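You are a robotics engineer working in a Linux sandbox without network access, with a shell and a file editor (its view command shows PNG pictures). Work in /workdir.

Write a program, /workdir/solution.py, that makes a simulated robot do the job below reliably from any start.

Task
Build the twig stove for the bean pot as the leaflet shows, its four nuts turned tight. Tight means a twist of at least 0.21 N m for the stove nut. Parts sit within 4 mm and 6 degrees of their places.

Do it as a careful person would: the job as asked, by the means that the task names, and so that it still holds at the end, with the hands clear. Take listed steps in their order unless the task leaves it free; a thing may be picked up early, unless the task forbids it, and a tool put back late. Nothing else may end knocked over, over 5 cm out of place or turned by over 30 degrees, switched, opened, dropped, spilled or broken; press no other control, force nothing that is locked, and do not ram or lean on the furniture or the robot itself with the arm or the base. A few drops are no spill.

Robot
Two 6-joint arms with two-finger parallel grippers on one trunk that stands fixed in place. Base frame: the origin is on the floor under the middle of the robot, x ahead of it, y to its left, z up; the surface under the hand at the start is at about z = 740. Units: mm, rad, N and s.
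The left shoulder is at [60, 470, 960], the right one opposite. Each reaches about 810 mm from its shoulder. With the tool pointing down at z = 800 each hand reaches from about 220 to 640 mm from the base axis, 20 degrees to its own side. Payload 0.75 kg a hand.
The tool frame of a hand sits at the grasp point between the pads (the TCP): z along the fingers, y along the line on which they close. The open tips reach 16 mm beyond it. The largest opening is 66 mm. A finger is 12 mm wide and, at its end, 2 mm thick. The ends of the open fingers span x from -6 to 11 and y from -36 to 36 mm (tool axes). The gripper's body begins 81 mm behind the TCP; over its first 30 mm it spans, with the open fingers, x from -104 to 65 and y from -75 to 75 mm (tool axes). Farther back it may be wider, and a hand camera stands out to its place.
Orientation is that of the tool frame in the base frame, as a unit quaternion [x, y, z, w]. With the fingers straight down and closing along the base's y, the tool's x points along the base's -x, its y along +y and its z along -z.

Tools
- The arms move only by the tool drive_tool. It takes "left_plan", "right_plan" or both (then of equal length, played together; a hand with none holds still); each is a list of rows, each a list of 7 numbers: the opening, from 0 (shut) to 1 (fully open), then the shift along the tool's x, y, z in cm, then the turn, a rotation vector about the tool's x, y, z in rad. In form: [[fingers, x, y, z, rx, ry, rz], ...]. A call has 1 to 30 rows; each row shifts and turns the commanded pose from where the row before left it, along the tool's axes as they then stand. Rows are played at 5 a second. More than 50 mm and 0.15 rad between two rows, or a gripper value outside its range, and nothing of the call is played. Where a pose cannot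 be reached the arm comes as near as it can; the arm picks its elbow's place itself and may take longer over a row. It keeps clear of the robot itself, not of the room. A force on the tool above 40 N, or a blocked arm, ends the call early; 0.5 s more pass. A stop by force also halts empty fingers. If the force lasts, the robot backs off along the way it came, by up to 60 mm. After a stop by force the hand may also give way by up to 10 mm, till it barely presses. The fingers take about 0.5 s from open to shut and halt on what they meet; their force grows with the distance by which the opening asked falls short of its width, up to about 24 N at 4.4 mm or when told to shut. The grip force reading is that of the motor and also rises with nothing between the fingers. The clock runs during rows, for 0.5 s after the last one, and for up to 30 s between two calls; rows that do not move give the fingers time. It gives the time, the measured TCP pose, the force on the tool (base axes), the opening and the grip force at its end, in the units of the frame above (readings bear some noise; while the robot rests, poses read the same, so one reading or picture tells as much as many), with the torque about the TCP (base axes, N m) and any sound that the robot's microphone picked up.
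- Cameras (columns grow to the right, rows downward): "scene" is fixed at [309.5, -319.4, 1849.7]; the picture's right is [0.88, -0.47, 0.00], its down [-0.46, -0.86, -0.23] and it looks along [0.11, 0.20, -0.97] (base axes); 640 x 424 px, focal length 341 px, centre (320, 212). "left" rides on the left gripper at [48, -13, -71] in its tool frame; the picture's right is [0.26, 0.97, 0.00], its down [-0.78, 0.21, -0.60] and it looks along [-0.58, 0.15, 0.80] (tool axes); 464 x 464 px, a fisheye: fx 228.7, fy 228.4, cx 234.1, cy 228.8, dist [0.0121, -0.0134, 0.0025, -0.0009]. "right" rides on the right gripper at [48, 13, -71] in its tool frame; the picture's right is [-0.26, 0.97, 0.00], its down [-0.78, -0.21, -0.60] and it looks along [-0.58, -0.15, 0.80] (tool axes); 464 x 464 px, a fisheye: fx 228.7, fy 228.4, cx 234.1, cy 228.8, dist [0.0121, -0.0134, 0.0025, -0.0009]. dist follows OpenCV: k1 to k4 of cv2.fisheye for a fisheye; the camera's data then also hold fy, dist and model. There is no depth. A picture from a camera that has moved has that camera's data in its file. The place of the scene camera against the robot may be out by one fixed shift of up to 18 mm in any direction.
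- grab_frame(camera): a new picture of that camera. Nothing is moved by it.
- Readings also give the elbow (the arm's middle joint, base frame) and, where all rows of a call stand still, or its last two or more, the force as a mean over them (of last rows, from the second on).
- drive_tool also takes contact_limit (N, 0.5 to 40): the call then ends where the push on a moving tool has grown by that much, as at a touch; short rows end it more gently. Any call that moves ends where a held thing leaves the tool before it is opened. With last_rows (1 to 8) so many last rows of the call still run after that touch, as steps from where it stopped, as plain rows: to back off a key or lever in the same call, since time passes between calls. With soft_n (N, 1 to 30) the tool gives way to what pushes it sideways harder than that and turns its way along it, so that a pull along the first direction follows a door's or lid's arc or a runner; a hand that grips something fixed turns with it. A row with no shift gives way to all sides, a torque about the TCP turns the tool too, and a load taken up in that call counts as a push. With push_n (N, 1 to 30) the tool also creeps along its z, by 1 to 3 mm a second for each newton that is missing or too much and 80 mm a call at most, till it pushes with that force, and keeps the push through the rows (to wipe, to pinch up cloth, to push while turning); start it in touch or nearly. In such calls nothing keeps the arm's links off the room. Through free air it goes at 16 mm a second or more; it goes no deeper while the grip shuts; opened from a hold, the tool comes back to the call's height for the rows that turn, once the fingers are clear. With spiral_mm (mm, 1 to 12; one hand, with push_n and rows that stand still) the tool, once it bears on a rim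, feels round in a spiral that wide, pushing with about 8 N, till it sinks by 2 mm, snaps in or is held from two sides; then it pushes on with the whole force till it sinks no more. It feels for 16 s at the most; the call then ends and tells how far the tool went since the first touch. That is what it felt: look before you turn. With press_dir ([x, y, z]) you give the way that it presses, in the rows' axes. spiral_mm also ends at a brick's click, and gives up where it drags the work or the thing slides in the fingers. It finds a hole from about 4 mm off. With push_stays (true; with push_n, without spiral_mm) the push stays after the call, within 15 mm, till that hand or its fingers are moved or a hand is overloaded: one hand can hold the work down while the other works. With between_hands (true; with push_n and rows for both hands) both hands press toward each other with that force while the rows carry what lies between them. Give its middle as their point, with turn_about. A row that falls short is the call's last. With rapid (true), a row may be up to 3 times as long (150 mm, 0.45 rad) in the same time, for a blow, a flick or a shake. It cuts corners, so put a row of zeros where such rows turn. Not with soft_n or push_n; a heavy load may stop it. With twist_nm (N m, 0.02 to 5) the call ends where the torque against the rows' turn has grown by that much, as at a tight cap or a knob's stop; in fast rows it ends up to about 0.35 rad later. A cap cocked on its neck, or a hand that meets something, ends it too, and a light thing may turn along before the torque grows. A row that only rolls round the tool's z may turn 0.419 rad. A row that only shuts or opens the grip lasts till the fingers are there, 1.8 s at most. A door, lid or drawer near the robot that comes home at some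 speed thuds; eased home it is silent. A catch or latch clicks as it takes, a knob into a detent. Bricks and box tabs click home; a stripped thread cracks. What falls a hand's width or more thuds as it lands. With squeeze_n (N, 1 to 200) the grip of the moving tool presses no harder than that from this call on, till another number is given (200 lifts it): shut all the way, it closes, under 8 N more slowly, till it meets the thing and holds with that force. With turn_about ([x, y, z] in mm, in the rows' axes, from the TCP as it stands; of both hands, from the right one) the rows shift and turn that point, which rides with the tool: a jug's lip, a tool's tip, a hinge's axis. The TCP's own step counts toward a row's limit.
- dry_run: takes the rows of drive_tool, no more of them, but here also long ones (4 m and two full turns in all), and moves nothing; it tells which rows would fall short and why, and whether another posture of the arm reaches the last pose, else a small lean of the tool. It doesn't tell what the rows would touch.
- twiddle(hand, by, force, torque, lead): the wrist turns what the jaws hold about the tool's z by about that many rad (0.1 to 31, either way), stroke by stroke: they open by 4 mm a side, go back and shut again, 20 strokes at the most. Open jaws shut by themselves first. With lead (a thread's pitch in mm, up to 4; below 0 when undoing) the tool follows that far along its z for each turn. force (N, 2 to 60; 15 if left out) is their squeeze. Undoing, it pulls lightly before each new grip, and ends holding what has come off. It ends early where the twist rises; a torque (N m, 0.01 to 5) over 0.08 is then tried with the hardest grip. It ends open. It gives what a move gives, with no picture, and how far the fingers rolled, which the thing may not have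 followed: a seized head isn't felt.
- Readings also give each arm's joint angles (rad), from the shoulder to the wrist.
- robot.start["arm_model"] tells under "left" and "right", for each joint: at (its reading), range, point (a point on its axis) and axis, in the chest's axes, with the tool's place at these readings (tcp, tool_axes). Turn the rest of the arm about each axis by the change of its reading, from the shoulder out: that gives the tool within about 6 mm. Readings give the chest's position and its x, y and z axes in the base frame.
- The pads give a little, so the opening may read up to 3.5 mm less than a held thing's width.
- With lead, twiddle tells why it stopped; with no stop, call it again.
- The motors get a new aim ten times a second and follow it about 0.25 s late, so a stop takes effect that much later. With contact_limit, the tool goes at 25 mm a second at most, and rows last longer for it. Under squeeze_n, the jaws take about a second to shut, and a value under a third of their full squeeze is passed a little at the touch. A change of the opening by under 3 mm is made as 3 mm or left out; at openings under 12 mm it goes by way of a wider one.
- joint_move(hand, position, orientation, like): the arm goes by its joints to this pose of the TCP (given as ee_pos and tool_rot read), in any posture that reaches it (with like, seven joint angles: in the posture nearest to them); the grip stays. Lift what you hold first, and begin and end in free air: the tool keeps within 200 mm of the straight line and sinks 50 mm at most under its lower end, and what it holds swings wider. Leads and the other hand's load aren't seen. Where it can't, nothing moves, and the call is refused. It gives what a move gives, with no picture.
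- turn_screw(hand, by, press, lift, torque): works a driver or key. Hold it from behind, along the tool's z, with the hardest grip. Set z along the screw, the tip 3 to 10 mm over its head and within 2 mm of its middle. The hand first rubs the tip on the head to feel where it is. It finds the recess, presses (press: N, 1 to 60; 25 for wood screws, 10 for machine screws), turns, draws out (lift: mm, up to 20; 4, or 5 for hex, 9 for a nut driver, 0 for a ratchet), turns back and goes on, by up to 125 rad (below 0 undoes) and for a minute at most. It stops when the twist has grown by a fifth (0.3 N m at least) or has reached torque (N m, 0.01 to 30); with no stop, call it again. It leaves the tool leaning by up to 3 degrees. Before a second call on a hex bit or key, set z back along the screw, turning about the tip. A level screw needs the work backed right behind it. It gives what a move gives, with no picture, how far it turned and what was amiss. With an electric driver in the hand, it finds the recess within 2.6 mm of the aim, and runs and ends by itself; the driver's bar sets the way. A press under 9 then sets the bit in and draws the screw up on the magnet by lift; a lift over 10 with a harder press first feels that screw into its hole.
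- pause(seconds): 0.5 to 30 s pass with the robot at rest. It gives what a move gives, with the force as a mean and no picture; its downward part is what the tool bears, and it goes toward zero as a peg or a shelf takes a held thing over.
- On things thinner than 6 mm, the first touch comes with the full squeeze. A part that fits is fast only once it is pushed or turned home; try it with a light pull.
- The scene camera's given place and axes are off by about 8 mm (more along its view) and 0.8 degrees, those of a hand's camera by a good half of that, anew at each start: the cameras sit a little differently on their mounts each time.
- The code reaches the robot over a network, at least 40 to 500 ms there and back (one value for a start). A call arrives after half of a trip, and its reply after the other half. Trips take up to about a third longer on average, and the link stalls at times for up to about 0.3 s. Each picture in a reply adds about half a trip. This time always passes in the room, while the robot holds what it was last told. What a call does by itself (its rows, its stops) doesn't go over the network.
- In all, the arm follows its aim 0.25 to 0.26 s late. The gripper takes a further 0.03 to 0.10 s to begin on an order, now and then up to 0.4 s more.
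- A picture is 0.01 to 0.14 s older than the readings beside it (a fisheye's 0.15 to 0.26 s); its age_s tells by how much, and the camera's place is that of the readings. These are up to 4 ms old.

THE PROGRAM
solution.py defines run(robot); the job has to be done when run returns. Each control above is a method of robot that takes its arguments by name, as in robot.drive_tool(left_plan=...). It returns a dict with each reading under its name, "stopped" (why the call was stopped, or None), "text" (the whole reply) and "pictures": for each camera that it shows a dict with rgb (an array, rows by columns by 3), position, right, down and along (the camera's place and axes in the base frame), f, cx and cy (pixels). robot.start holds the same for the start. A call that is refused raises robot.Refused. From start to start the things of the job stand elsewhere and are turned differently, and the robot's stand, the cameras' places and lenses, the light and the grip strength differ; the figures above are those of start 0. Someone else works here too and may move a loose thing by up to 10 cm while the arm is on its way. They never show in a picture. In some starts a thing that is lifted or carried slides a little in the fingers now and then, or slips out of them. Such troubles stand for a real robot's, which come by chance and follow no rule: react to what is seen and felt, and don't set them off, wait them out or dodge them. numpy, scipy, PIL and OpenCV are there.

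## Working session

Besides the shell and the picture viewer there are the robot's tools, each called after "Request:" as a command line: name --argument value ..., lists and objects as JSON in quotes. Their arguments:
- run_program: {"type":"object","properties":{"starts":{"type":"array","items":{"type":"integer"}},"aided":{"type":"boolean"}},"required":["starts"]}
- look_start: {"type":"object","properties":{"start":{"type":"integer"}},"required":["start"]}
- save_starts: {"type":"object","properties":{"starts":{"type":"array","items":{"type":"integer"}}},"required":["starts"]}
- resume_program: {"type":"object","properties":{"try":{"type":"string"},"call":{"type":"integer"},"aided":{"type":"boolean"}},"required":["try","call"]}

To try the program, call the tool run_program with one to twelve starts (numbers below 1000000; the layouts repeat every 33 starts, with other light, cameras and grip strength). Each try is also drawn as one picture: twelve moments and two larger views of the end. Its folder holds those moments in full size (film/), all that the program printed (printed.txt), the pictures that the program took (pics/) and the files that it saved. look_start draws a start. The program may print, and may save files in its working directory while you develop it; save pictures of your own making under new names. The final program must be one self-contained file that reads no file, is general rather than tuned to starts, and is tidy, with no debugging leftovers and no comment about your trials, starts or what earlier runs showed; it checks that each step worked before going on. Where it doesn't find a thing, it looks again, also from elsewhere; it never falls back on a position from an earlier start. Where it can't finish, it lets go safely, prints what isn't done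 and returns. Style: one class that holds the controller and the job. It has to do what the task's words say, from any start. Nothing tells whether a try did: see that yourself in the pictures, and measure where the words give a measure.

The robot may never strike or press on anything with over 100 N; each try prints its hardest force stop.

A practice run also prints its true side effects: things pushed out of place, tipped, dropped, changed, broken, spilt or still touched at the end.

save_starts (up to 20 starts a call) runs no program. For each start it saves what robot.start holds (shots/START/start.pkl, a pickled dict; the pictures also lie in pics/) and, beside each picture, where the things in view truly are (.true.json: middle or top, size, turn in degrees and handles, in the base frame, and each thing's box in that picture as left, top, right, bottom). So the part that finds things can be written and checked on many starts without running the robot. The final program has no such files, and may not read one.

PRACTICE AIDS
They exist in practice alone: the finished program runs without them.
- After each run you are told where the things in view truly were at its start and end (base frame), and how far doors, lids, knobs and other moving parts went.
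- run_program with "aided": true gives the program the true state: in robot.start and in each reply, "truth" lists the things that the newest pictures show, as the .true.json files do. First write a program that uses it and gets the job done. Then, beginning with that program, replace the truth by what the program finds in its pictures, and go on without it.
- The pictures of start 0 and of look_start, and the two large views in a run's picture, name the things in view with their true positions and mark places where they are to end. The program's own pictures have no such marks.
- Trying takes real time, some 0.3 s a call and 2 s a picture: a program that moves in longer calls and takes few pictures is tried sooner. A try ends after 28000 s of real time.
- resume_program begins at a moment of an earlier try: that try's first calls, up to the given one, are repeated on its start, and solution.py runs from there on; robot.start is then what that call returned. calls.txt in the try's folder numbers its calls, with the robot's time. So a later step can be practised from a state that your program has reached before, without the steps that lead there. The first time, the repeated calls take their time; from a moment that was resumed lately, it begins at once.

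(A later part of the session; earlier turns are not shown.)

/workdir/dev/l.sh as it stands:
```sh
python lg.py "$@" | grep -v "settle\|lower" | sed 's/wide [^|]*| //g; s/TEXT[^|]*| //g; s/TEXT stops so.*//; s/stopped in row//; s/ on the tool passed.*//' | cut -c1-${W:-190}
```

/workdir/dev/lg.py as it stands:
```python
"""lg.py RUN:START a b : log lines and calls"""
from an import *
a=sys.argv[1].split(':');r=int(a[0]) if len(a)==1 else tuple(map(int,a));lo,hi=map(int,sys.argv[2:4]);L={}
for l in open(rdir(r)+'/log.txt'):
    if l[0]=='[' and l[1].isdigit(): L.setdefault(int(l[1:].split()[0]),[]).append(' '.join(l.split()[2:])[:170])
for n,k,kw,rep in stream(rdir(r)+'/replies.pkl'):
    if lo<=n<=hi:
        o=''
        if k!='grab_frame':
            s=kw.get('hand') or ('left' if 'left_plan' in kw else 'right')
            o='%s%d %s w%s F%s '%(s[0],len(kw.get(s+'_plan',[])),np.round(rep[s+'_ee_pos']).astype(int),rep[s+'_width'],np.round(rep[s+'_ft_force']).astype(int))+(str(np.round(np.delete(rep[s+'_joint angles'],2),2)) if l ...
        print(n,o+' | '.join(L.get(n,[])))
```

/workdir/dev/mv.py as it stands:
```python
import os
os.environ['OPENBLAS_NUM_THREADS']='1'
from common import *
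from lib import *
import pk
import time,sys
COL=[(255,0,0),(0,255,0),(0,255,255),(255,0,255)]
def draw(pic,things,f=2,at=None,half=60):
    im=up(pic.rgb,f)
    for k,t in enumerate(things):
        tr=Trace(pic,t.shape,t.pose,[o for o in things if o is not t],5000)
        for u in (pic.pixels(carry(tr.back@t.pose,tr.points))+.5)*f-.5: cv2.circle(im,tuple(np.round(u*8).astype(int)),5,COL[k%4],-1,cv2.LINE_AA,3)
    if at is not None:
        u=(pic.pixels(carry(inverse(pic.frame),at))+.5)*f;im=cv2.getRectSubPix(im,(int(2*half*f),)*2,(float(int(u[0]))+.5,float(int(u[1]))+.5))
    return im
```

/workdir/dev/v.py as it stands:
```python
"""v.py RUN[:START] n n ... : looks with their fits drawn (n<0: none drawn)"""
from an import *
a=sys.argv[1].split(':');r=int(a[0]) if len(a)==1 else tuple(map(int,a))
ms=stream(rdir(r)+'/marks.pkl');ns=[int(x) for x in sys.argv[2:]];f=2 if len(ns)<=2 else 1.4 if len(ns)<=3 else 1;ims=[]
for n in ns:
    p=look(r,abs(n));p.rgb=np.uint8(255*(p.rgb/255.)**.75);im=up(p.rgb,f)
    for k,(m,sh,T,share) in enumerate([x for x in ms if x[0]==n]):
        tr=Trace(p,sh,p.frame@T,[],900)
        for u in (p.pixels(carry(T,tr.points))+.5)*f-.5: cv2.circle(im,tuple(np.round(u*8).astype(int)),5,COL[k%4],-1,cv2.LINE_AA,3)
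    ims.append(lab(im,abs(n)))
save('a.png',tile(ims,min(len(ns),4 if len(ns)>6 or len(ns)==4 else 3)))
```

View /workdir/view/a.png

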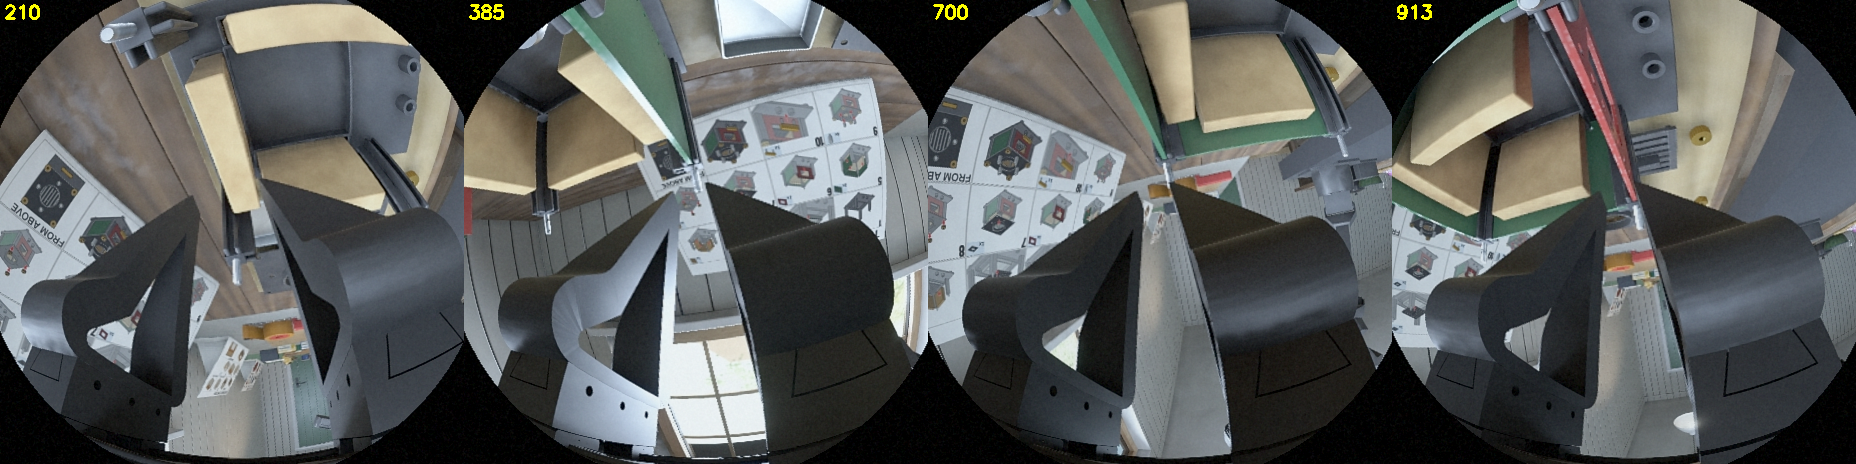

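```bash
cd /workdir/dev; cat src/c_parts.py
```

```text
# ------------------------------------------------------------------------------------- parts

def mirrored(boxes):
    """The boxes and their mirror images to the left and right."""
    return [(x0, x1, side * y0, side * y1, z0, z1) for x0, x1, y0, y1, z0, z1 in boxes for side in SIDES]


def all_round(boxes):
    """The boxes and their copies on the other three sides of a square."""
    result = list(boxes)
    for _ in range(3):
        boxes = [(-y0, -y1, x0, x1, z0, z1) for x0, x1, y0, y1, z0, z1 in boxes]
        result += boxes
    return result


SIDES = (-1, 1)
TABLE, BOARD_TOP = 740.0, 752.0
STUDS = [(75 * x, 75 * y) for x in SIDES for y in SIDES]
BAR_PITCH = 13.33
FEET = [(x, 75 * side, 0) for x in (-122, 75) for side in SIDES]
REST_HOLES = [(61, 0), (0, 61), (-61, 0), (0, -61)]
VENTS = [((14.5 * index, 1.6 * side, 89), Y, 2.7) for index in range(-3, 4) for side in SIDES]

BRICK_RACKS, WALL_RACKS = (-130, -178, -226), (-273, -313, -353, -393)
STRIP_HOLES = (-135, -185, -235, -285, -339, -381)

SLAB_AND_STRIP = [(-160, 160, -425, 425, -12, 0), (-100, -70, -401, -115, 0, 16)]
BOARD = Shape(
    SLAB_AND_STRIP
    + [(30, 120, y + 2.3 * side, y + 8.1 * side, 0, 19) for y in WALL_RACKS for side in SIDES]
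    + [(50, 110, y + 10.8 * side, y + 16.2 * side, 0, 11) for y in BRICK_RACKS for side in SIDES],
    bores=[(-85, y, 4.5, 0.3, 16) for y in STRIP_HOLES])
BASE = Shape(
    [(-134.3, 87, -87.2, 87.2, 10.5, 20.1), (69.5, 72, -47, 47, 20, 30.2)]
    + mirrored([(-47, 47, 69.5, 72, 20, 30.2), (46, 72, 44.4, 47, 20, 30.2),
                (44.4, 47, 46, 72, 20, 30.2), (-47, -44.4, 46, 72, 20, 30.2)])
    + all_round([(46, 48.5, -48.5, 48.5, 20, 30.2), (68.2, 82, 68.2, 82, 20, 120)]
                + mirrored([(60.5, 75, 69.5, 72.6, 20, 119), (60.5, 75, 77.5, 80.5, 20, 119)])),
    [(x, y, 3, 120, 139) for x, y in STUDS] + [(-113.2, 21 * side, 9, 20, 33.8) for side in SIDES],
    [(-113.2, 21 * side, 4.5, 20.1, 33.8) for side in SIDES])
PAN = Shape([(-44, 44, -44, 44, 0, 2)] + all_round([(42, 44, -44, 44, 0, 22)]))
GRATE = Shape([(-44, 44, BAR_PITCH * index - 4, BAR_PITCH * index + 4, 8, 13.2) for index in range(-3, 4)]
              + [(33 * side, 44 * side, -44, 44, 8, 13.2) for side in SIDES] + [(-17.7, 17.7, -3.6, 3.6, 13, 29)]
              + all_round([(33, 40, 33, 40, 0, 8)]))
BRICK = Shape([(-43, 43, -9, 9, 0, 86)])
WALL = Shape([(-67, 67, -1.6, 1.6, 0, 99)], rings=VENTS)
FRONT = Shape([(-67, 67, -1.6, 1.6, 0, 31), (-67, 67, -1.6, 1.6, 79.3, 99)]
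              + [(34 * side, 67 * side, -1.6, 1.6, 0, 99) for side in SIDES], rings=VENTS)
TOP = Shape([(-87, 87, -87, 87, 0, 3)], [(0, 0, 42.1, 3, 19)],
            [(0, 0, 39, 0, 19)] + [(x, y, 4.5, 0, 3) for x, y in STUDS] + [(x, y, 4.8, 0, 3) for x, y in REST_HOLES])
NUT = Shape(rods=[(0, 0, 8, 0, 3.8), (0, 0, 13.8, 3.8, 15)], bores=[(0, 0, 3.7, 0, 15)], step=0.8)
REST = Shape(rods=[(0, 0, 3.6, 0, 13), (0, 0, 9.5, 13, 41), (0, 0, 7.2, 41, 45)], rounded=(40.9, 44.9), step=0.8)
BAR = Shape([(-28.9, 28.9, -6, 6, 23.7, 36)],
            [(21 * side, 0, *leg) for side in SIDES for leg in ((2.9, 0.3, 4), (3.4, 4, 23.7))],
            rounded=(3.9, 4.1), chamfered=True, step=1)
STOVE = Shape([(-135, 87, -87, 87, 0, 20), (-122, -104, -30, 30, 0, 34), (-89, 89, -89, 89, 0, 155)])
RACKED_BOXES = ([(37, 123, y - 9, y + 9, 0, 86) for y in BRICK_RACKS]
                + [(8, 142, y - 1.5, y + 1.5, 0, 99) for y in WALL_RACKS])
RACKED = Shape(RACKED_BOXES)
LAID_BOARD = Shape(SLAB_AND_STRIP + RACKED_BOXES + [(-27, 147, 241, 415, 10, 13)])
LEAFLET = Shape([(180 + 45 * step, 650, -40, 540, -12, 35 + 42 * step) for step in range(5)])
WALL_AND_SILL = Shape([(-300, 1000, -700, -615, 0, 1800), (-300, 1000, -700, -545, 1140, 1240)])
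TABLE_TOP = Shape([(180, 1000, -900, 900, TABLE - 40, TABLE)])
STAND = Shape([(-200, 183, -650, 650, 700, 836)], [(60, 470 * side, 70, 836, 1000) for side in SIDES])
GRIPPER = Shape([(-25, 25, -78, 78, -100, -72), (25, 68, -30, 30, -95, -64), (-112, 0, -27, 27, -135, -94),
                 (-30, 30, -30, 30, -235, -100)])
PINCH = np.array([4.0, 0, 11])


def at(x, y, z, heading=0):
    return pose((x, y, z), rotation(Z * heading * DEG))


def quarters(shape):
    """A slab's four frames in which one or another of its edges is the top, and the opposite one is at the origin."""
    length, _, height = np.ptp(shape.bounds, axis=0)
    return [pose(shape.middle, rotation(Y * index * np.pi / 2)) @ pose(-Z * size / 2)
            for index, size in enumerate((height, length, height, length))]


class Skew:
    """A pinch at an angle to a slab's faces, and then less deep, on the edge that is the top in the given quarter."""

    DEPTH, LESS = 13, 10

    def __init__(self, shape, quarter, angle):
        self.quarter, self.angle = quarter, angle
        self.corner = 2 * carry(inverse(quarter), shape.middle) + Y * np.sign(angle) * shape.bounds[1, 1]

    def extra(self, share=0.0):
        """How much thicker the slab seems to the fingers, once it is raised by this share of the angle."""
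        angle = (1 - share) * abs(self.angle)
        return self.DEPTH * np.tan(angle) + 2 * abs(self.corner[1]) * (1 / np.cos(angle) - 1)

    def rise(self, share):
        """The slab's turn about its foot, by this share of the angle."""
        return self.quarter @ turned(X * share * self.angle) @ inverse(self.quarter)

    def seeming(self, share=0.0):
        """How the slab then seems to lie to the fingers."""
        shift = self.LESS * bool(self.angle) * Z - np.sign(self.angle) * self.extra(share) / 2 * Y - self.corner
        turn = pose(self.corner, rotation(X * (1 - share) * self.angle))
        return self.rise(share) @ self.quarter @ turn @ pose(shift) @ inverse(self.quarter)


class Kind:
    """What all parts of one sort have in common.

    folds: in how many turns about its z axis the part is the same; None if it is round
    seats: its places on the base; those of the nuts and the rests are on the top
    racks: the places on the board that are made for it
    leans: the turns (degrees) by which it may be tipped when it lies about
    poises: the leans (degrees) in which it may be laid down on the way
    pinches: where to take it: frames along whose y axis the fingers close, each with the width there and an effort
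    tilts: by how many degrees the hand may lean, about the line on which the fingers close
    gape: the room to leave at each finger
    entry, fall: those of its seats
    weight: in N, where it is enough to make the arm sag
    """

    def __init__(self, name, shape, folds, seats, racks, leans, poises, pinches, tilts, gape, entry, fall=0, weight=0):
        self.name, self.shape, self.seats, self.racks = name, shape, seats, racks
        self.gape, self.entry, self.fall, self.weight = gape, entry, fall, weight
        self.round, self.small = folds is None, shape.radius < 50
        self.folds = spins(folds or 20)
        self.stances = [stance for lean in [0 * X, *leans] for stance in self._stances(lean, 24 if self.small else 48)]
        self.poises = [stance for lean in poises for stance in self._stances(lean * X, 8 if self.small else 12)]
        self.grips, self.widths, self.strains = map(np.array, zip(*[
            (pinch @ pose(turn=rotation(Y * tilt * DEG) @ DOWN) @ pose(-PINCH), width, strain)
            for pinch, width, strain in pinches for tilt in sorted({side * tilt for tilt in tilts for side in SIDES})]))

    def squared(self, frame):
        """The same pose; a round part's is turned about its axis so that its y axis is level."""
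        return frame @ turned(Z * np.arctan2(frame[2, 1], frame[2, 0])) if self.round else frame

    def flat(self, frame):
        """The pose, tipped about the part's middle so that it stands or lies flat."""
        up = frame[2, :3]
        axes = np.array([Z, unit(up * [1, 1, 0])]) if self.round else np.eye(3)
        nearest = max([*axes, *-axes], key=lambda axis: axis @ up)
        return frame @ pose(self.shape.middle) @ turned(np.cross(nearest, up)) @ pose(-self.shape.middle)

    def _stances(self, lean, headings):
        """The part, tipped like this, with its middle over the origin and its foot on the ground, in all headings."""
        frame = turned(lean * DEG) @ pose(-self.shape.middle)
        frames = spins(headings) @ raised(frame, -carry(frame, self.shape.creases[0])[:, 2].min())
        return frames if norm(lean) % 180 else frames[:len(frames) // len(self.folds)]


ALL_TILTS = range(0, 151, 10)
PANS = Kind("ash pan", PAN, 4, [at(0, 0, 20)], [at(95, 165, 0)], [], [0],
            [(at(x, 43, 17, heading), 2, abs(x) / 60) for x in range(-24, 25, 12) for heading in (0, 180)],
            range(0, 49, 6), gape=10, entry=10.2, fall=1)
GRATES = Kind("fire grate", GRATE, 2, [at(0, 0, 34)], [at(-30, 165, 0)], [12 * X, 12 * Y], [0],
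              [(at(x, 0, 24), 7.2, abs(x) / 45) for x in (-9, 0, 9)] + [(at(0, 0, 24, 90), 35.4, 0.4)],
              range(0, 49, 4), gape=11, entry=8)
LEANS = [lean * X for lean in range(18, 181, 18)]
BRICKS = Kind("fire brick", BRICK, 2, [at(59, 0, 20, 90), at(0, 59, 20), at(0, -59, 20)],
              [at(80, y, 0) for y in BRICK_RACKS], LEANS[:5], [0],
              [(at(x, 0, 69), 18, abs(x) / 67) for x in (-26, -14, 0, 14, 26)], range(0, 55, 6), gape=7, entry=10.2)
EDGE_PINCHES = ([(at(x, 0, 82), 2.6, abs(x) / 75) for x in range(-30, 31, 15)]
                + [(quarter @ at(x, 0, z), 2.6, 4 + abs(x) / 40)
                   for quarter, z in zip(quarters(WALL)[1:], (117, 82, 117)) for x in range(-24, 25, 8)])
WALLS = Kind("stove wall", WALL, 2, [at(75, 0, 20, 90), at(0, 75, 20), at(0, -75, 20)],
             [at(75, y, 0) for y in WALL_RACKS[1:]], LEANS, [], EDGE_PINCHES, range(0, 55, 6),
             gape=8, entry=99, fall=9)
FRONTS = Kind("stove front", FRONT, 2, [at(-75, 0, 20, 90)], [at(75, WALL_RACKS[0], 0)], LEANS, [],
              EDGE_PINCHES, range(0, 55, 6), gape=8, entry=99, fall=9)
TOPS = Kind("stove top", TOP, 4, [at(0, 0, 120)], [at(60, 328, 10)], [], [0],
            [(at(0, 0, 0, around) @ at(0, 40.5, 11.5, heading), 3.3, 0)
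             for around in (0, 30, 60) for heading in (0, 180)], range(0, 41, 8), gape=9, entry=19, weight=7)
NUTS = Kind("stove nut", NUT, None, [at(x, y, 3) for x, y in STUDS], [], [22 * X, 45 * X, 68 * X, 90 * X, 180 * X],
            [0, 90], [(at(0, 0, 11), 27, 0)], ALL_TILTS, gape=9, entry=16, fall=8)
RESTS = Kind("pot rest", REST, None, [at(x, y, -10) for x, y in REST_HOLES],
             [at(-85, y, 3) for y in STRIP_HOLES[:4]], [70 * X, 90 * X, 180 * X], [90],
             [(at(0, 0, 33), 19, 0)], ALL_TILTS, gape=10, entry=13, fall=1)
BARS = Kind("twig bar", BAR, 2, [at(-113.2, 0, 20, 90)], [at(-85, np.mean(STRIP_HOLES[4:]), 0, 90)],
            [17 * Y, 65 * X, 90 * X, 115 * X, 180 * X], [90],
            [(at(0, 0, 31), 11.8, 0), (at(0, 0, 31, 90), 57.4, 0.2)]
            + [(at(0, 0, 30) @ turned(side * angle * DEG * X), width, strain) for side in SIDES
               for angle, width, strain in ((90, 12.2, 0), (45, 16, 10), (135, 16, 10))],
            ALL_TILTS, gape=10, entry=13.8, fall=1)
BASE_HOLDS = [(at(-113.2, 21 * side, 28), 18, 18) for side in SIDES] + [(at(70.7, 10 * side, 27, 90), 2, 2.5) for side in SIDES]
BASE_GRIPS = [(np.array([pinch @ fold @ pose(turn=rotation(Y * tilt * DEG) @ DOWN) @ pose(-PINCH)
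                         for fold in spins(folds) for tilt in range(-30, 31, 6)]), width) for pinch, folds, width in BASE_HOLDS]
SHEETS, SLABS = [WALLS, FRONTS], [BRICKS, WALLS, FRONTS]
PAINTS = {WALLS: [(-7, 7, 0), (-8, 24, -16)], FRONTS: [(2.4, -2.4, 0)]}
STEPS = [PANS, GRATES, BRICKS, WALLS, FRONTS, TOPS, NUTS, RESTS, BARS]
```

```bash
cd /workdir/dev; cat an.py | head -80; W=170 sh l.sh 61:36 700 915 | grep -v -E "lower|settle" | cut -c1-170 | head -90
```

```text
"""offline analysis of Dev runs"""
from mv import *
def rdir(run): return glob.glob(f'/workdir/runs/{run:03d}_*' if isinstance(run,int) else f'/workdir/runs/{run[0]:03d}_start{run[1]}')[0]
def lookn(run): return [int(f[-8:-4]) for f in sorted(glob.glob(rdir(run)+'/looks/*.pkl'))]
def look(run,n,arms=None):
    d=pickle.load(open(rdir(run)+'/looks/%04d.pkl'%n,'rb'));p=Picture(d['data']);a=Arm(d['side']);a.errors=d['errors'];a.mount=d['mount'];a.joints=d['joints'];a.width=d['width']
    if arms: b=arms[d['side']=='right'];a.errors=b.errors;a.mount=b.mount
    p.arm=a;p.joints=d['joints'];p.frame=a.tool@a.mount;p.n=n;p.truth=d['truth']
    for piece in Hand(d['width']).pieces(): p.clear&=~p.patch(carry(inverse(a.mount),piece))
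    return p
def stream(path):
    f=open(path,'rb');o=[]
    try:
        while 1: o.append(pickle.load(f))
    except Exception: return o
def ck(run,n=None):
    fs=sorted(glob.glob(rdir(run)+'/ck_*.pkl'),key=lambda f:int(f.split('_')[-1][:-4]))
    return pickle.load(open(fs[-1] if n is None else fs[0] if n==0 else rdir(run)+'/ck_%d.pkl'%n,'rb'))
def lab(im,t):
    im=np.ascontiguousarray(im).copy();cv2.putText(im,str(t),(4,18),0,.6,(255,255,0),2);return im
def surveys():
    o={}
    for d in sorted(glob.glob('/workdir/runs/*/ck_*.pkl')):
        r,s=d.split('/')[-2].split('_start')
        if 19<=int(r)<=23: o[int(s)]=(int(r),int(s))
    return [o[k] for k in sorted(o)]
def filepic(f):
    d=json.load(open(f[:-4]+'.json'));d['rgb']=cv2.imread(f)[...,::-1];return Picture(d)
def survey(r,pics=True):
    c=ck(r);b=StoveBuilder.__new__(StoveBuilder);b.step=None;b.setbacks=0;b.__dict__.update(c);b.note=b.say=lambda *a:None
    for t,s in zip(b.fixtures,(TABLE_TOP,STAND,BOARD,BASE,LEAFLET,WALL_AND_SILL)): t.shape=s
    aside=min(b.board.pose[1,3],-18)
    if len(b.fixtures)<6: b.fixtures.append(Thing(WALL_AND_SILL,pose(Y*aside)))
    for a in b.arms: a.__dict__.update({**Arm(a.side).__dict__,**{k:v for k,v in a.__dict__.items() if k!='home'}})
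    b.right.elbow_room=20-aside
    return b,[look(r,n,b.arms) for n in lookn(r)] if pics else None
def truths(r):
    seen={}
    for n,k,kw,rep in stream(rdir(r)+'/replies.pkl'):
        for t in rep.get('truth') or []:
            if not any(u['name']==t['name'] and norm(np.subtract(u['centre'],t['centre']))<6 for u in seen.values()): seen[len(seen)]=t
    return list(seen.values())
def state(run,n=None):
    b=StoveBuilder.__new__(StoveBuilder);b.__dict__.update(ck(run,n));b.note=b.say=lambda *a:None;b.mark=lambda *a:None
    return b
700 drift 0.67 1314.53 4.81 [ 3. -0.7 -0.5 -0.5 -0.6 0.4] | * seated stove wall 0.9 0.55 [ 0.7 -0.2 -0.4 0. -0.3 -0.1] | CHECKPOINT fitted stove wall | * move stove wall 
701 l16 [352 458 964] w65.9 F[ 6  0 -1] 
702 r0 [522 -62 920] w13.6 F[ 2  1 -3] 
703 r27 [ 458 -408  878] w18.6 F[1 1 3] 
704 again stove wall 0.74 699.78 1.52 [ 0.5 1.3 -1.4 -0.6 0.4 0. ]
707 r1 [ 460 -408  843] w2.6 F[-4  0  3] gripped 2.6 2.6 0.0 33.3
708 r11 [ 458 -408  876] w2.6 F[ 3 -1 -9] 
709 hold 2.6 0.71 549 5.22 [-0.2 0.1 -0. -1.4 -2.3 -0.5] | put 1.7 9
710 r4 [ 457 -408  947] w2.6 F[ 1  0 -8] 
711 r1 [ 458 -407  950] w10.6 F[ 1  0 -5] CHECKPOINT dropped | SETBACK TEST DROP
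712 r3 [ 454 -407  952] w10.6 F[ 5  1 -1] 
713 r9 [ 458 -406  990] w10.6 F[ 1  0 -4] 
714 r0 [ 458 -406  990] w10.6 F[ 1  0 -4] 
715 r0 [ 459 -406  990] w10.6 F[ 3  0 -3] 
716 r10 [ 472 -365  971] w65.9 F[0 1 2] 
717 drift 0.58 3083.8 4.12 [ 1.2 -0. -1.9 -0.3 -0.3 -0.4]
718 r0 [ 472 -365  969] w65.9 F[-3 -1  1] 
719 r27 [ 444 -466  966] w65.9 F[1 0 3] 
720 drift 0.58 2714.34 1.54 [ 0.2 -1.2 1.7 0.2 0. 0. ] | * found stove wall 0.86 798.45 [ -3.2 6. -8.3 177.5 -0.2 -3.7] | in seat 0.0 0.0 0.0 | * move stove wall 17.44 ri
721 r0 [ 443 -466  964] w65.9 F[1 0 2] 
722 r18 [ 464 -404  874] w18.4 F[3 0 3] 
723 again stove wall 0.74 668.51 0.88 [-0.4 0.7 -1. -0.1 0.3 0.5]
728 r1 [ 464 -407  841] w2.6 F[-2  1  0] gripped 2.6 2.6 0.0 33.2
729 r11 [ 465 -407  877] w2.6 F[ 6  1 -7] 
730 hold 2.6 0.72 390 0.81 [-1.1 -0.2 0.8 -0.2 -1. -0. ] | put 8.18 0.0
731 r0 [ 465 -407  879] w2.6 F[ 6  2 -6] 
732 r30 [ 415 -374  866] w2.6 F[ 1 -1  1] 
733 r3 [ 416 -373  858] w2.6 F[0 1 1] CHECKPOINT hover | joints [ 0.44 0.07 2.53 -2.16 0.39 2.53]
734 hold 2.6 0.81 394 3.78 [-1.9 -0.6 1.4 -0.4 0.8 0.7] | drift 0.52 3109.94 5.04 [ 0.8 -1.8 -1.8 -0.5 -0.4 0. ]
736 hold 2.6 0.75 400 3.47 [-0.8 -0.4 1.4 -0.2 0.7 0.6] | drift 0.64 3047.15 21.98 [ 1.2 -1.7 2.4 0.2 -1. 0.3]
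743 hold 2.6 0.83 365 1.6 [-0.5 -0.2 1.8 0.1 2.5 -0.3] | drift 0.66 2960.17 16.39 [ 1. -1.6 2.1 0.2 -0.9 0.3] | in 0 6.25 5.59 [ 1.32 -2.31 -0.5 ]
747 hold 2.6 0.81 426 2.45 [ 0.1 -0.3 2.3 -0. 5.7 0.5] | drift 0.63 2935.43 22.8 [ 0.2 -1.9 2.1 0.1 -1. 0.4]
754 hold 2.6 0.79 394 2.11 [-0.3 -0.4 2.9 -0.2 4.4 0.2] | drift 0.66 2887.8 17.99 [ 1.2 -1.6 1.8 0.1 -0.8 0.2] | in 1 7.24 2.08 [ 0.39 0.91 -0.32]
755 r5 [ 417 -375  837] w2.6 F[  0   1 -11] 
758 hold 2.6 0.77 307 0.78 [-0.3 -0.4 3.2 0.3 3.7 -0.1] | drift 0.66 2950.63 16.66 [ 1.3 -1.8 1.1 -0. -0.8 0.2] | down 1 1.12 2.31 [0.51 0.67 0.07] | * inserted stove wal
759 r1 [ 418 -375  831] w13.6 F[ 1  1 -2] 
760 r10 [ 420 -374  872] w13.6 F[ 0  0 -7] 
761 again stove wall 0.83 596.27 5.02 [-2. -2.2 4.6 -0.2 0.1 0.1] | * move stove wall 4.29 right 1
762 r0 [ 420 -374  872] w13.6 F[ 0  0 -6] 
763 r30 [ 518 -374  929] w18.6 F[-16  -3  -2] 
764 r9 [ 504 -375  859] w18.6 F[2 0 3] 
765 again stove wall 0.7 719.55 3.97 [ 0.8 0.4 -4.8 0.1 -0.2 -0.1]
769 r1 [ 499 -373  826] w2.6 F[-1 -1  3] gripped 2.6 2.6 0.0 33.6
770 r11 [ 498 -373  859] w2.6 F[ 4  1 -8] 
771 hold 2.6 0.76 675 0.53 [ 0.2 -0.3 0.3 -0.2 -0.7 -0. ] | put 2.87 9
772 r0 [ 499 -372  862] w2.6 F[ 0  0 -7] 
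773 r30 [ 436 -137  974] w2.6 F[1 1 0] 
774 r2 [ 436 -137  970] w2.6 F[0 1 0] CHECKPOINT hover | joints [ 0.99 0.26 1.81 -1.11 0.84 1.7 ] | * watch -2.72 [ -5. 208. 298.]
775 l0 [349 458 964] w65.9 F[1 1 1] 
776 l20 [ 443   -5 1030] w65.9 F[-12  10  -5] 
777 
778 drift 0.64 2160.46 2.34 [-0.7 2.7 -0.4 -0.1 0.1 -0.3] | hold 2.6 0.75 414 0.59 [ 1.2 -0.9 -0.5 -0.4 -0.5 0. ]
781 
782 drift 0.63 2098.76 2.33 [-0.5 2.8 -0.2 -0.1 0. -0.3] | hold 2.6 0.76 424 0.33 [ 1.3 -0.8 -0.6 -0.3 -0.6 -0.1]
789 r29 [ 437 -134  955] w2.6 F[-2  5  0] rubbed [ 2.7 -2.78 -3.97] [-1.8 4.9 0.3]
790 
791 drift 0.64 2028.29 1.91 [ 0.1 2.4 -0.9 -0.1 0. -0.2] | hold 2.6 0.69 404 9.58 [ 1.2 -1.1 -1.3 0.1 -6.7 -0.2] | in 0 101.3 5.8 [ 0.81 6.03 -0.39]
794 
795 drift 0.63 2180.61 1.6 [ 0.1 2.3 -0.5 -0.1 -0. -0.2] | hold 2.6 0.73 428 0.28 [ 0.9 -0.5 -0.8 -0.1 -7. -0.3]
807 
808 drift 0.64 2001.9 2.02 [-0. 3. -0.8 -0. -0.1 -0.2] | hold 2.6 0.66 278 1.19 [ 1.1 -0.4 -0.9 -0.5 -7.3 -0.5] | in 1 75.65 1.02 [ 0.29 -0.39 -0.46]
809 r15 [ 442 -137  880] w2.6 F[-2 -3  0] 
813 
814 drift 0.63 1818.66 1.96 [-0.3 2.4 -0.8 -0.1 0.1 -0.2] | hold 2.6 0.64 160 0.31 [ 1.2 0.4 -1.7 0. -6.7 -0.3] | down 1 11.92 1.63 [ 0.61 -0.9 0.45] | * inserted stove w
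815 r1 [ 441 -135  873] w13.6 F[1 0 2] 
816 r9 [ 442 -133  915] w13.6 F[ 1  0 -4] 
817 drift 0.61 899.14 3.14 [ 2. -1. 0.3 -0.6 -0.3 -0.3] | * seated stove wall 0.92 1.59 [ 0.4 0.9 1.1 -0.1 -0.3 0.1] | CHECKPOINT fitted stove wall | * move stove front 0
818 l18 [350 457 962] w65.9 F[7 0 1] 
819 r0 [ 442 -133  917] w13.6 F[ 1  2 -4] 
820 r13 [ 455 -332  876] w18.6 F[1 0 3] 
821 again stove front 0.83 1280.36 26.95 [ 1. 1.4 -0.7 7.7 -0. -0.1]
828 r1 [ 461 -341  843] w2.6 F[5 1 0] gripped 2.6 2.6 0.0 33.1
829 r11 [ 461 -341  877] w2.6 F[ 2  0 -8] 
830 hold 2.6 0.77 1121 0.87 [ 0.7 0. -1. -0.3 -0.9 -0.3] | put 0.0 9
831 r8 [ 463 -335  994] w2.6 F[-9 -3 -5] 
832 r1 [ 463 -335  994] w10.6 F[-2 -2 -2] CHECKPOINT dropped | SETBACK TEST DROP
833 r3 [ 463 -336  994] w10.6 F[-5 -2 -1] 
834 r9 [ 463 -335 1034] w10.6 F[ 2  0 -4] 
835 r0 [ 463 -335 1034] w10.6 F[ 1  0 -4] 
836 r0 [ 463 -335 1034] w10.6 F[ 2  0 -3] 
837 r20 [ 448 -406  959] w65.9 F[ 1 -1  4] 
838 drift 0.63 3596.2 10.37 [ 0.5 0.8 3.8 0.7 -0.5 -0. ]
839 r0 [ 448 -406  959] w65.9 F[0 0 3] 
840 r29 [ 444 -236  948] w65.9 F[2 0 3] 
841 drift 0.6 3462.64 4.34 [-0.5 2.1 1.1 0.4 0.4 -0.1] | * found stove front 0.7 1918.52 [ -2.8 -18.7 -129.6 84.3 0.2 -0.9] | in seat 0.0 0.0 0.0 | * move stove front 32.
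842 r0 [ 443 -236  945] w65.9 F[2 0 2] 
843 r23 [ 531 -378  810] w44.0 F[-15  -2   1] 
844 again stove front 0.69 1743.55 0.49 [ 1.4 0.4 0.5 0.4 -0. 0.3]
847 r1 [ 518 -378  791] w22.2 F[2 0 4] gripped 22.2 2.6 38.57 32.7
848 r30 [ 463 -379  899] w2.6 F[13  2 -5] 
```

```bash
cd /workdir/dev; python v.py 61:36 -385 -778 -808 -814 -817 && echo ok
```

```text
ok
```

View /workdir/view/a.png

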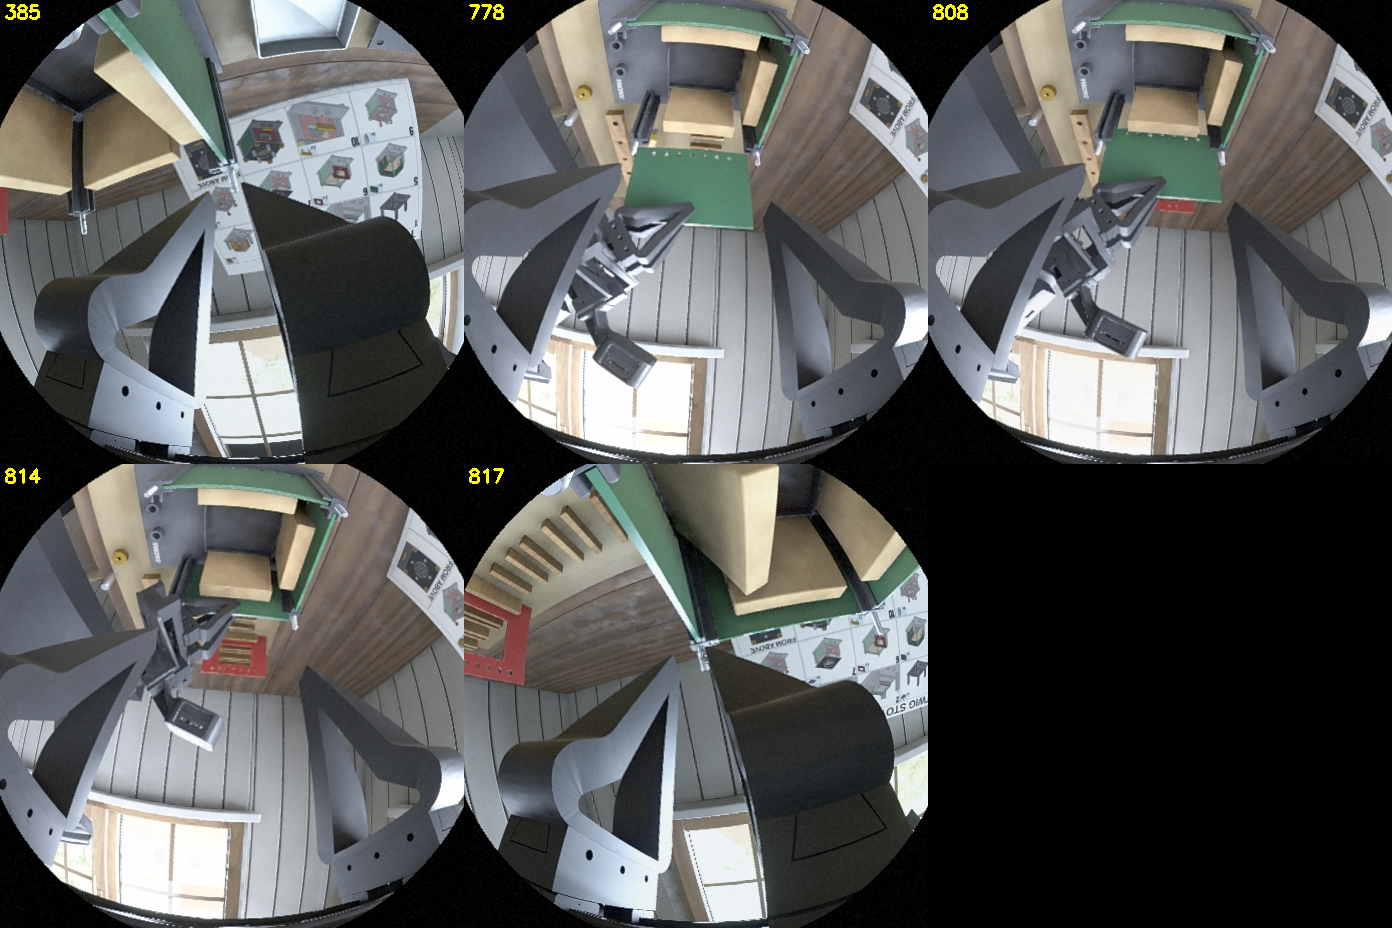

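```bash
cd /workdir/dev; sed -n 1,125p src/e_arm.py; cat src/h_plan.py
```

```text
# -------------------------------------------------------------------------------------- arms

class Hand:
    """The gripper at a given opening, in the tool frame."""

    EDGES = [((8.52, 0.97, 19.14), (19.09, 24.47, -34.31), 40), ((-0.9, 0.02, 17.08), (-24.04, 6.25, -48.32), 40),
             ((9.31, 0.04, 16.88), (-0.9, 0.02, 17.08), 8), ((9.31, 0.04, 16.88), (19.18, 6.14, -37.4), 20),
             ((2.65, 1.92, -0.66), (-15.69, 6.91, -52.02), 25), ((2.65, 1.92, -0.66), (10.57, 5.89, -40.8), 20)]
    SCREWS = [(12.45, 8.07, -61.2), (0.57, 7.9, -61.22), (-11.19, 7.68, -61.25)]
    TIP = np.array([(9.3, 0, 17), (9.3, 2, 17), (-1, 0, 17), (-1, 2, 17)])
    KNEE = np.array([(19.5, 6, -38), (19.5, 25.5, -37), (-21, 5.5, -38), (-21, 25.5, -37)])
    ROOT = np.array([(x, y, z) for x in (-26, 19.5) for y in (6.5, 26.5) for z in (-50, -80)])
    BULGE = np.array([(18 + 11 * np.cos(angle), y, -48.5 + 11 * np.sin(angle))
                      for angle in np.linspace(-2, 2, 11) for y in (6.3, 26.5)])

    def __init__(self, opening):
        self.opening = opening

    def both(self, points):
        return [(points + Y * self.opening / 2) * [1, side, 1] for side in SIDES]

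    def outline(self, eye):
        """The edges of the fingers that show to the hand's own camera."""
        points, runs = [], []
        for start, end, count in self.EDGES:
            points.append(start + np.linspace(0.04, 0.9, count)[:, None] * np.subtract(end, start))
            runs.append(np.tile(np.subtract(end, start) / count, (count, 1)))
        outward = np.array([rotation(Y * index * np.pi / 4)[0] for index in range(8)])
        for screw in self.SCREWS:
            points.append(screw + 0.9 * outward)
            runs.append(np.cross(Y, outward))
        runs = np.vstack(runs)
        return np.vstack(self.both(np.vstack(points))), np.vstack([runs * [1, side, 1] for side in SIDES])

    def hides(self, points, eye):
        return np.zeros(len(points), bool)

    def pieces(self):
        """Corners of convex pieces that cover the fingers."""
        pieces = (np.vstack([self.TIP, self.KNEE]), np.vstack([self.KNEE, self.ROOT]), self.BULGE)
        return [finger for piece in pieces for finger in self.both(piece)]

    def fingers(self):
        """The fingers as a stack of boxes."""
        layers = [self.TIP + share * (self.KNEE - self.TIP) for share in (0, 0.1, 0.2, 0.35, 0.5, 0.75, 1)]
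        pieces = [np.vstack(pair) for pair in zip(layers, layers[1:] + [np.vstack([self.ROOT, self.BULGE])])]
        return Shape([np.c_[finger.min(0), finger.max(0)] for piece in pieces for finger in self.both(piece)])

    def balls(self, camera_side):
        """Balls (x, y, z, radius) that cover the fingers, the gripper's body, the camera and the wrist."""
        balls = []
        for share in (0, 0.07, 0.15, 0.25, 0.38, 0.54, 0.74, 1):
            corners = self.TIP + share * (self.KNEE - self.TIP)
            radius = (corners[1, 1] - corners[0, 1]) / 2
            row = np.linspace(corners[:2].mean(0) - 0.7 * radius * X, corners[2:].mean(0) + 0.7 * radius * X, 3)
            balls += [(*centre, radius) for centre in np.vstack(self.both(row - Z))]
        balls += [(*centre, 16) for centre in np.vstack(self.both(np.array([(-14, 16, -58), (16, 16, -54)])))]
        balls += [(x, y, -87, 15) for x in (-12, 10) for y in np.linspace(-64, 64, 9)]
        balls += [(55, 15 * camera_side, -79, 15), (34, 12 * camera_side, -85, 10)]
        balls += [(x, y, z, 15) for x, z in ((-48, -122), (-76, -119), (-98, -109)) for y in (-12, 12)]
        balls += [(0, 0, -115, 30)] + [(0, 0, z, 45) for z in (-150, -180, -210)]
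        return np.array(balls)


class Arm:
    """One arm: its geometry, what has been learnt of its errors, and its latest readings.

    The six joints are waist, shoulder, elbow, forearm roll, wrist pitch and wrist roll. To get them
    to their `target`, their `command` allows for sag and runs ahead by a `lead` against friction.
    `trim` shifts the tool's goals by as much as it still misses them.
    """

    UPPER, CRANK, FORE, HAND = 305.85, 0.19595, 300.0, 199.8
    LOW = np.array([-2.4, -0.21, 0.36, -2.9, 0.3, -2.95])
    HIGH = np.array([2.4, 1.19, 2.8, 2.9, 2.16, 2.95])
    MOUNT = pose((48.3, 12.9, -70.6), Rotation.from_matrix(
        [[-0.25668, -0.77553, -0.57677], [0.9665, -0.20576, -0.15345], [0.00033, -0.59684, 0.80236]]).as_matrix())
    LINK = Shape(rods=[(0, 0, 45, -40, 300)])
    ERROR_SPREAD = np.array([0.02, 0.03, 0.03, 0.04, 0.04, 0.08, 0.015, 0.015, 0.015, 0.015])

    def __init__(self, side):
        self.side = side
        self.sign = 1 if side == "right" else -1
        self.signs = np.array([self.sign, 1, 1, self.sign, 1, self.sign])
        self.shoulder = np.array([60, -470 * self.sign, 960.0])
        self.mount = np.diag([1, self.sign, 1, 1]) @ self.MOUNT @ np.diag([self.sign, 1, 1, 1])
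        self.errors = np.zeros(10)
        self.joints = self.target = self.lead = self.command = np.zeros(6)
        self.trim = self.force = np.zeros(3)
        self.twist = 0.0
        self.width = self.opening = 66.0
        self.load = self.grip = self.hold = None
        self.home, self.parked = pose((355, -455 * self.sign, 965), DOWN), True
        self.elbow_room = np.inf

    def links(self, joints):
        """The frames of the six joints and of the tool, by the drawings."""
        frame, frames = pose(self.shoulder), []
        reaches = (0, 0, self.UPPER, self.FORE, 0, 0)
        for axis, reach, angle in zip((Z, Y, Y, Z, Y, Z), reaches, joints + self.CRANK * np.array([0, 1, -1, 0, 0, 0])):
            frame = frame @ pose(Z * reach, rotation(axis * angle))
            frames.append(frame)
        return frames + [frame @ pose(Z * self.HAND)]

    def jacobian(self, joints, point=(0, 0, 0)):
        """How a point of the tool shifts, and the tool turns, with each joint."""
        *frames, tool = self.links(joints)
        axes = np.array([frame[:3, column] for frame, column in zip(frames, (2, 1, 1, 2, 1, 2))])
        return np.hstack([np.cross(axes, carry(tool, point) - np.array(frames)[:, :3, 3]), axes]).T

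    def burden(self, joints):
        """Roughly how hard the arm's weight turns each joint, in parts of the most that it can."""
        _, shoulder, elbow, roll, pitch, _ = joints.T
        level, steep = np.sin(shoulder + elbow), np.cos(shoulder + elbow)
        on_elbow = level + 0.3 * (steep * np.sin(pitch) * np.cos(roll) + level * np.cos(pitch))
        return np.array([0 * level, 0.8 * np.sin(shoulder + self.CRANK) + 0.5 * on_elbow, on_elbow,
                         -level * np.sin(pitch) * np.sin(roll),
                         level * np.cos(pitch) * np.cos(roll) + steep * np.sin(pitch), 0 * level]).T

    def bend(self, joints):
        """By how much the joints truly stand beyond their readings."""
        return self.errors[:6] + np.r_[0, self.errors[6:], 0] * self.burden(joints)

    def tool_at(self, joints):
        return self.links(joints + self.bend(joints))[-1]
    # ---- planning

    @staticmethod
    def effort(arm, tools, opening, lift, things):
        """How awkward each of these poses of the tool is, with the way up from it; infinite if it can't be had.

        Poses that leave the fingertips too little room are raised a little, in place.
        """
        leeway = np.min([arm.leeway(arm.solve(raised(tools, height))) for height in (0, lift)], 0)
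        balls = Hand(opening).balls(arm.sign)
        margins = np.outer(np.minimum(0.06 * (17 - balls[:, 2]), 7), (0, 0, 0, 1))
        gaps = np.full(len(tools), -10.0)
        reached = (leeway > -0.01) & (tools[:, 2, 2] < -0.25)
        gaps[reached] = clearance(tools[reached], balls + margins, things, 8.0)
        rises = np.where(gaps > -3.5, np.clip(2 - gaps, 0, 4.5), 0)
        tools[:, 2, 3] += rises
        gaps[rises > 0] = clearance(tools[rises > 0], balls + margins, things, 8.0)
        able = gaps > -6
        cramped = able & (gaps < 0.3)
        able[cramped] = clearance(tools[cramped], balls + 0.35 * margins, things, 8.0) > -1
        efforts = (40 * np.maximum(0.25 - leeway, 0) ** 2 + (10 - 100 * leeway) * (leeway < 0.07)
                   + 0.03 * (8 - gaps) ** 2 + 3 * cramped + 0.2 * rises + 2 * (1 + tools[:, 2, 2]) + 8 * tools[:, 2, 1] ** 2)
        return np.where(able, efforts, np.inf)

    def grip_efforts(self, part, frame, gape, lift, shunned, for_good=False):
        """The efforts and the tool's poses for the part at this pose, by arm, fold and grip.

        Unless it is to stay there for good, the shoulder has to be strong enough to lift it.
        """
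        kind, things = part.kind, self.things(part) + list(shunned)
        tools = np.array([kind.squared(frame) @ kind.folds[:, None] @ kind.grips] * 2)
        efforts = np.zeros(tools.shape[:3])
        for (side, arm), width in itertools.product(enumerate(self.arms), np.unique(kind.widths)):
            chosen = np.broadcast_to(kind.widths == width, efforts.shape[1:])
            some = tools[side, chosen]
            overload = np.maximum(arm.overload(arm.solve(some), kind.weight, frame[:3, 3]) + 0.07, 0)
            efforts[side, chosen] = (self.effort(arm, some, min(width + 2 * gape, 66), lift, things)
                                     + (10 if for_good else 600) * overload ** 2)
            tools[side, chosen] = some
        return efforts + kind.strains, tools

    def taking(self, part, *shunned):
        """The efforts and the tool's poses for taking the part from where it is."""
        return self.grip_efforts(part, part.pose, part.kind.gape, self.depth(part) + 15, shunned)

    def prising(self, part, skew):
        """The efforts and the tool's poses for pinching a slab askew and raising it till it lies along the fingers.

        On the way, the fingers are taken to overlap, so that nothing else can be between them.
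        """
        efforts, tools = self.grip_efforts(part, part.pose @ skew.seeming(), part.kind.gape + skew.extra() / 2, 28, ())
        for share in (0, 0.5, 1):
            efforts += self.grip_efforts(part, part.pose @ skew.seeming(share), -4, 40, ())[0] / 3
        heights = (inverse(skew.quarter) @ part.kind.folds[:, None] @ part.kind.grips @ pose(PINCH))[..., 2, 3]
        return np.where(heights > skew.corner[2] - 18, efforts + 10 * skew.angle ** 2, np.inf), tools

    def putting(self, part, place, *shunned):
        """The efforts of putting the part there, by arm and grip."""
        frame, lift = raised(place.pose, place.fall), place.entry + 10 - place.fall
        return self.grip_efforts(part, frame, 5, lift, shunned, place.host is not self.board)[0].min(1)

    def depth(self, part):
        """How far the part has to be lifted to be clear of what is around it."""
        heights = np.arange(5, 125, 5)
        gaps = clearance(poses(np.outer(heights, Z), np.eye(3)) @ part.pose, part.shape.balls, self.things(part))
        return heights[np.argmax(gaps > 4.5)]

    def seats(self, kind):
        host = next(part for part in self.parts if part.kind is TOPS) if kind in (NUTS, RESTS) else self.base
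        return [Place(host, frame, kind.entry, kind.fall, 0.0) for frame in kind.seats]

    def vacant(self, kind):
        fitted = [part for part in self.parts if part.kind is kind and part.fitted]
        return [seat for seat in self.seats(kind) if not any(map(seat.has, fitted))]

    def loose(self, *kinds):
        return [part for part in self.parts if part.kind in kinds and not part.fitted]

    def holder(self, part):
        return next((arm for arm in self.arms if arm.load is part), None)

    def free_spots(self, part, things):
        """Some poses on the board, in its frame, with room for the part and the fingers."""
        spots = grid(-260, 160, -424, 424, 4)
        places = carry(self.board.pose, spots)
        empty = clearance(poses(places, np.eye(3)), np.array([(0, 0, 6, 0.0), (0, 0, 15, 0)]), things, 5.0) > 3
        borne = (np.abs(spots[:, :2]) + (44 if part.kind is GRATES else 24) <= BOARD.bounds[1, :2]).all(1)
        around, found = grid(-120, 120, -120, 120, 4), []
        for poise in part.kind.poises:
            local = carry(inverse(poise), around + carry(poise, part.shape.middle))
            needed = norm(local - np.clip(local, *part.shape.bounds)) < (16 if part.kind.small else 8)
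            free = borne & (cv2.erode(np.uint8(empty).reshape(106, -1), np.uint8(needed).reshape(61, 61)).ravel() > 0)
            handy = [(250, 90, TABLE), (250, -90, TABLE), (400, -200, TABLE), (380, 200, TABLE), part.middle]
            chosen = {norm(places[free] - point).argmin() for point in handy if free.any()}
            found += [pose(spots[free][index]) @ poise for index in chosen]
        return found

    def parkings(self, part, *shunned):
        """The places where the part can be left for the other hand, or for another grip."""
        kind, things = part.kind, self.things(part) + list(shunned)
        slots = self.seats(kind) + self.seats(FRONTS) * (kind is WALLS) if kind is self.step is not NUTS else []
        racks = kind.racks + [rack @ inverse(quarter) for rack in WALLS.racks + FRONTS.racks
                              for quarter in quarters(WALL)[1::2] if kind in SHEETS and part.pose[2, 2] < 0.98]
        places = ([Place(self.board, rack, 0 if kind in (PANS, GRATES, TOPS) else 18) for rack in racks]
                  + [Place(slot.host, slot.frame, kind.entry, kind.fall) for slot in slots]
                  + [Place(self.board, spot) for spot in self.free_spots(part, things)])
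        others = [thing.middle for thing in things if thing.kind in (kind, *SHEETS)]
        return [place for place in places
                if not place.has(part) and clearance(place.pose[None], part.shape.balls, things)[0] > -2
                and all(norm((other - carry(place.pose, part.shape.middle)) * [1, 1, 0.5]) > 12 for other in others)]

    def relays(self, part, seat):
        """The seat and the parking places, with the effort of the rest of the way from each."""
        places = [seat] + self.parkings(part)
        efforts = np.array([self.putting(part, place).ravel() for place in places])
        links = (efforts[:, None] + efforts).min(2) + RELAY_EFFORT
        onward = np.array([place.onward for place in places])
        for _ in range(3):
            onward = np.minimum(onward, (links + onward).min(1))
        for place, effort in zip(places, onward):
            place.onward = effort
        return places

    def next_pair(self, parts, seats):
        """The part to fit next and its seat, of like parts that are shared out among the seats at the least effort.

        The easiest goes first, unless another would be hemmed in later on.
        """
        for part, seat in itertools.product(parts, seats):
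            if seat.has(part):
                return part, seat

        def joined(take, put):
            return min((take + put).min(), min(take.min(), 15) + min(put.min(), 15) + RELAY_EFFORT)

        def rank(pair):
            seat, part = seats[pair[0]], parts[pair[1]]
            others = [Thing(part.shape, other.pose) for other in seats if other is not seat]
            later = joined(self.taking(part, *others)[0].min(1), self.putting(part, seat, *others))
            return part is not self.in_work, 3 * efforts[pair] - 2 * later

        takes = [self.taking(part)[0].min(1) for part in parts]
        puts = [self.putting(parts[0], seat) for seat in seats]
        efforts = np.array([[joined(take, put) for take in takes] for put in puts])
        row, column = min(zip(*linear_sum_assignment(efforts)), key=rank)
        return parts[column], seats[row]

    def first_move(self, part, places):
        """The effort, the arm, its pose, and its grip's width and skew for the best way by one of these places.

        A slab that has fallen over may be pinched askew, and any edge of a brick will do as its top.
        """
        kind, ways, options = part.kind, [(part.pose, None)], []
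        onward = np.min([self.putting(part, place) + place.onward for place in places], 0)[:, None]
        onward += self.setbacks * self.random.random(onward.shape)
        if kind in SLABS and abs(part.pose[2, 1]) > 0.1:
            angles = -np.sign(part.pose[2, 1]) * np.arange(0, 61, 10) * DEG
            ways = [(part.pose @ quarter, Skew(BRICK, pose(), angle)) if kind is BRICKS
                    else (part.pose, Skew(part.shape, quarter, angle))
                    for quarter in quarters(part.shape) for angle in angles]
        for part.pose, skew in ways:
            efforts, tools = self.prising(part, skew) if skew else self.taking(part)
            best = side, _, grip = np.unravel_index((efforts + onward).argmin(), efforts.shape)
            options.append((part.pose, (efforts + onward)[best], self.arms[side], tools[best], kind.widths[grip], skew))
        part.pose, *plan = min(options, key=lambda option: option[1])
        return plan
```

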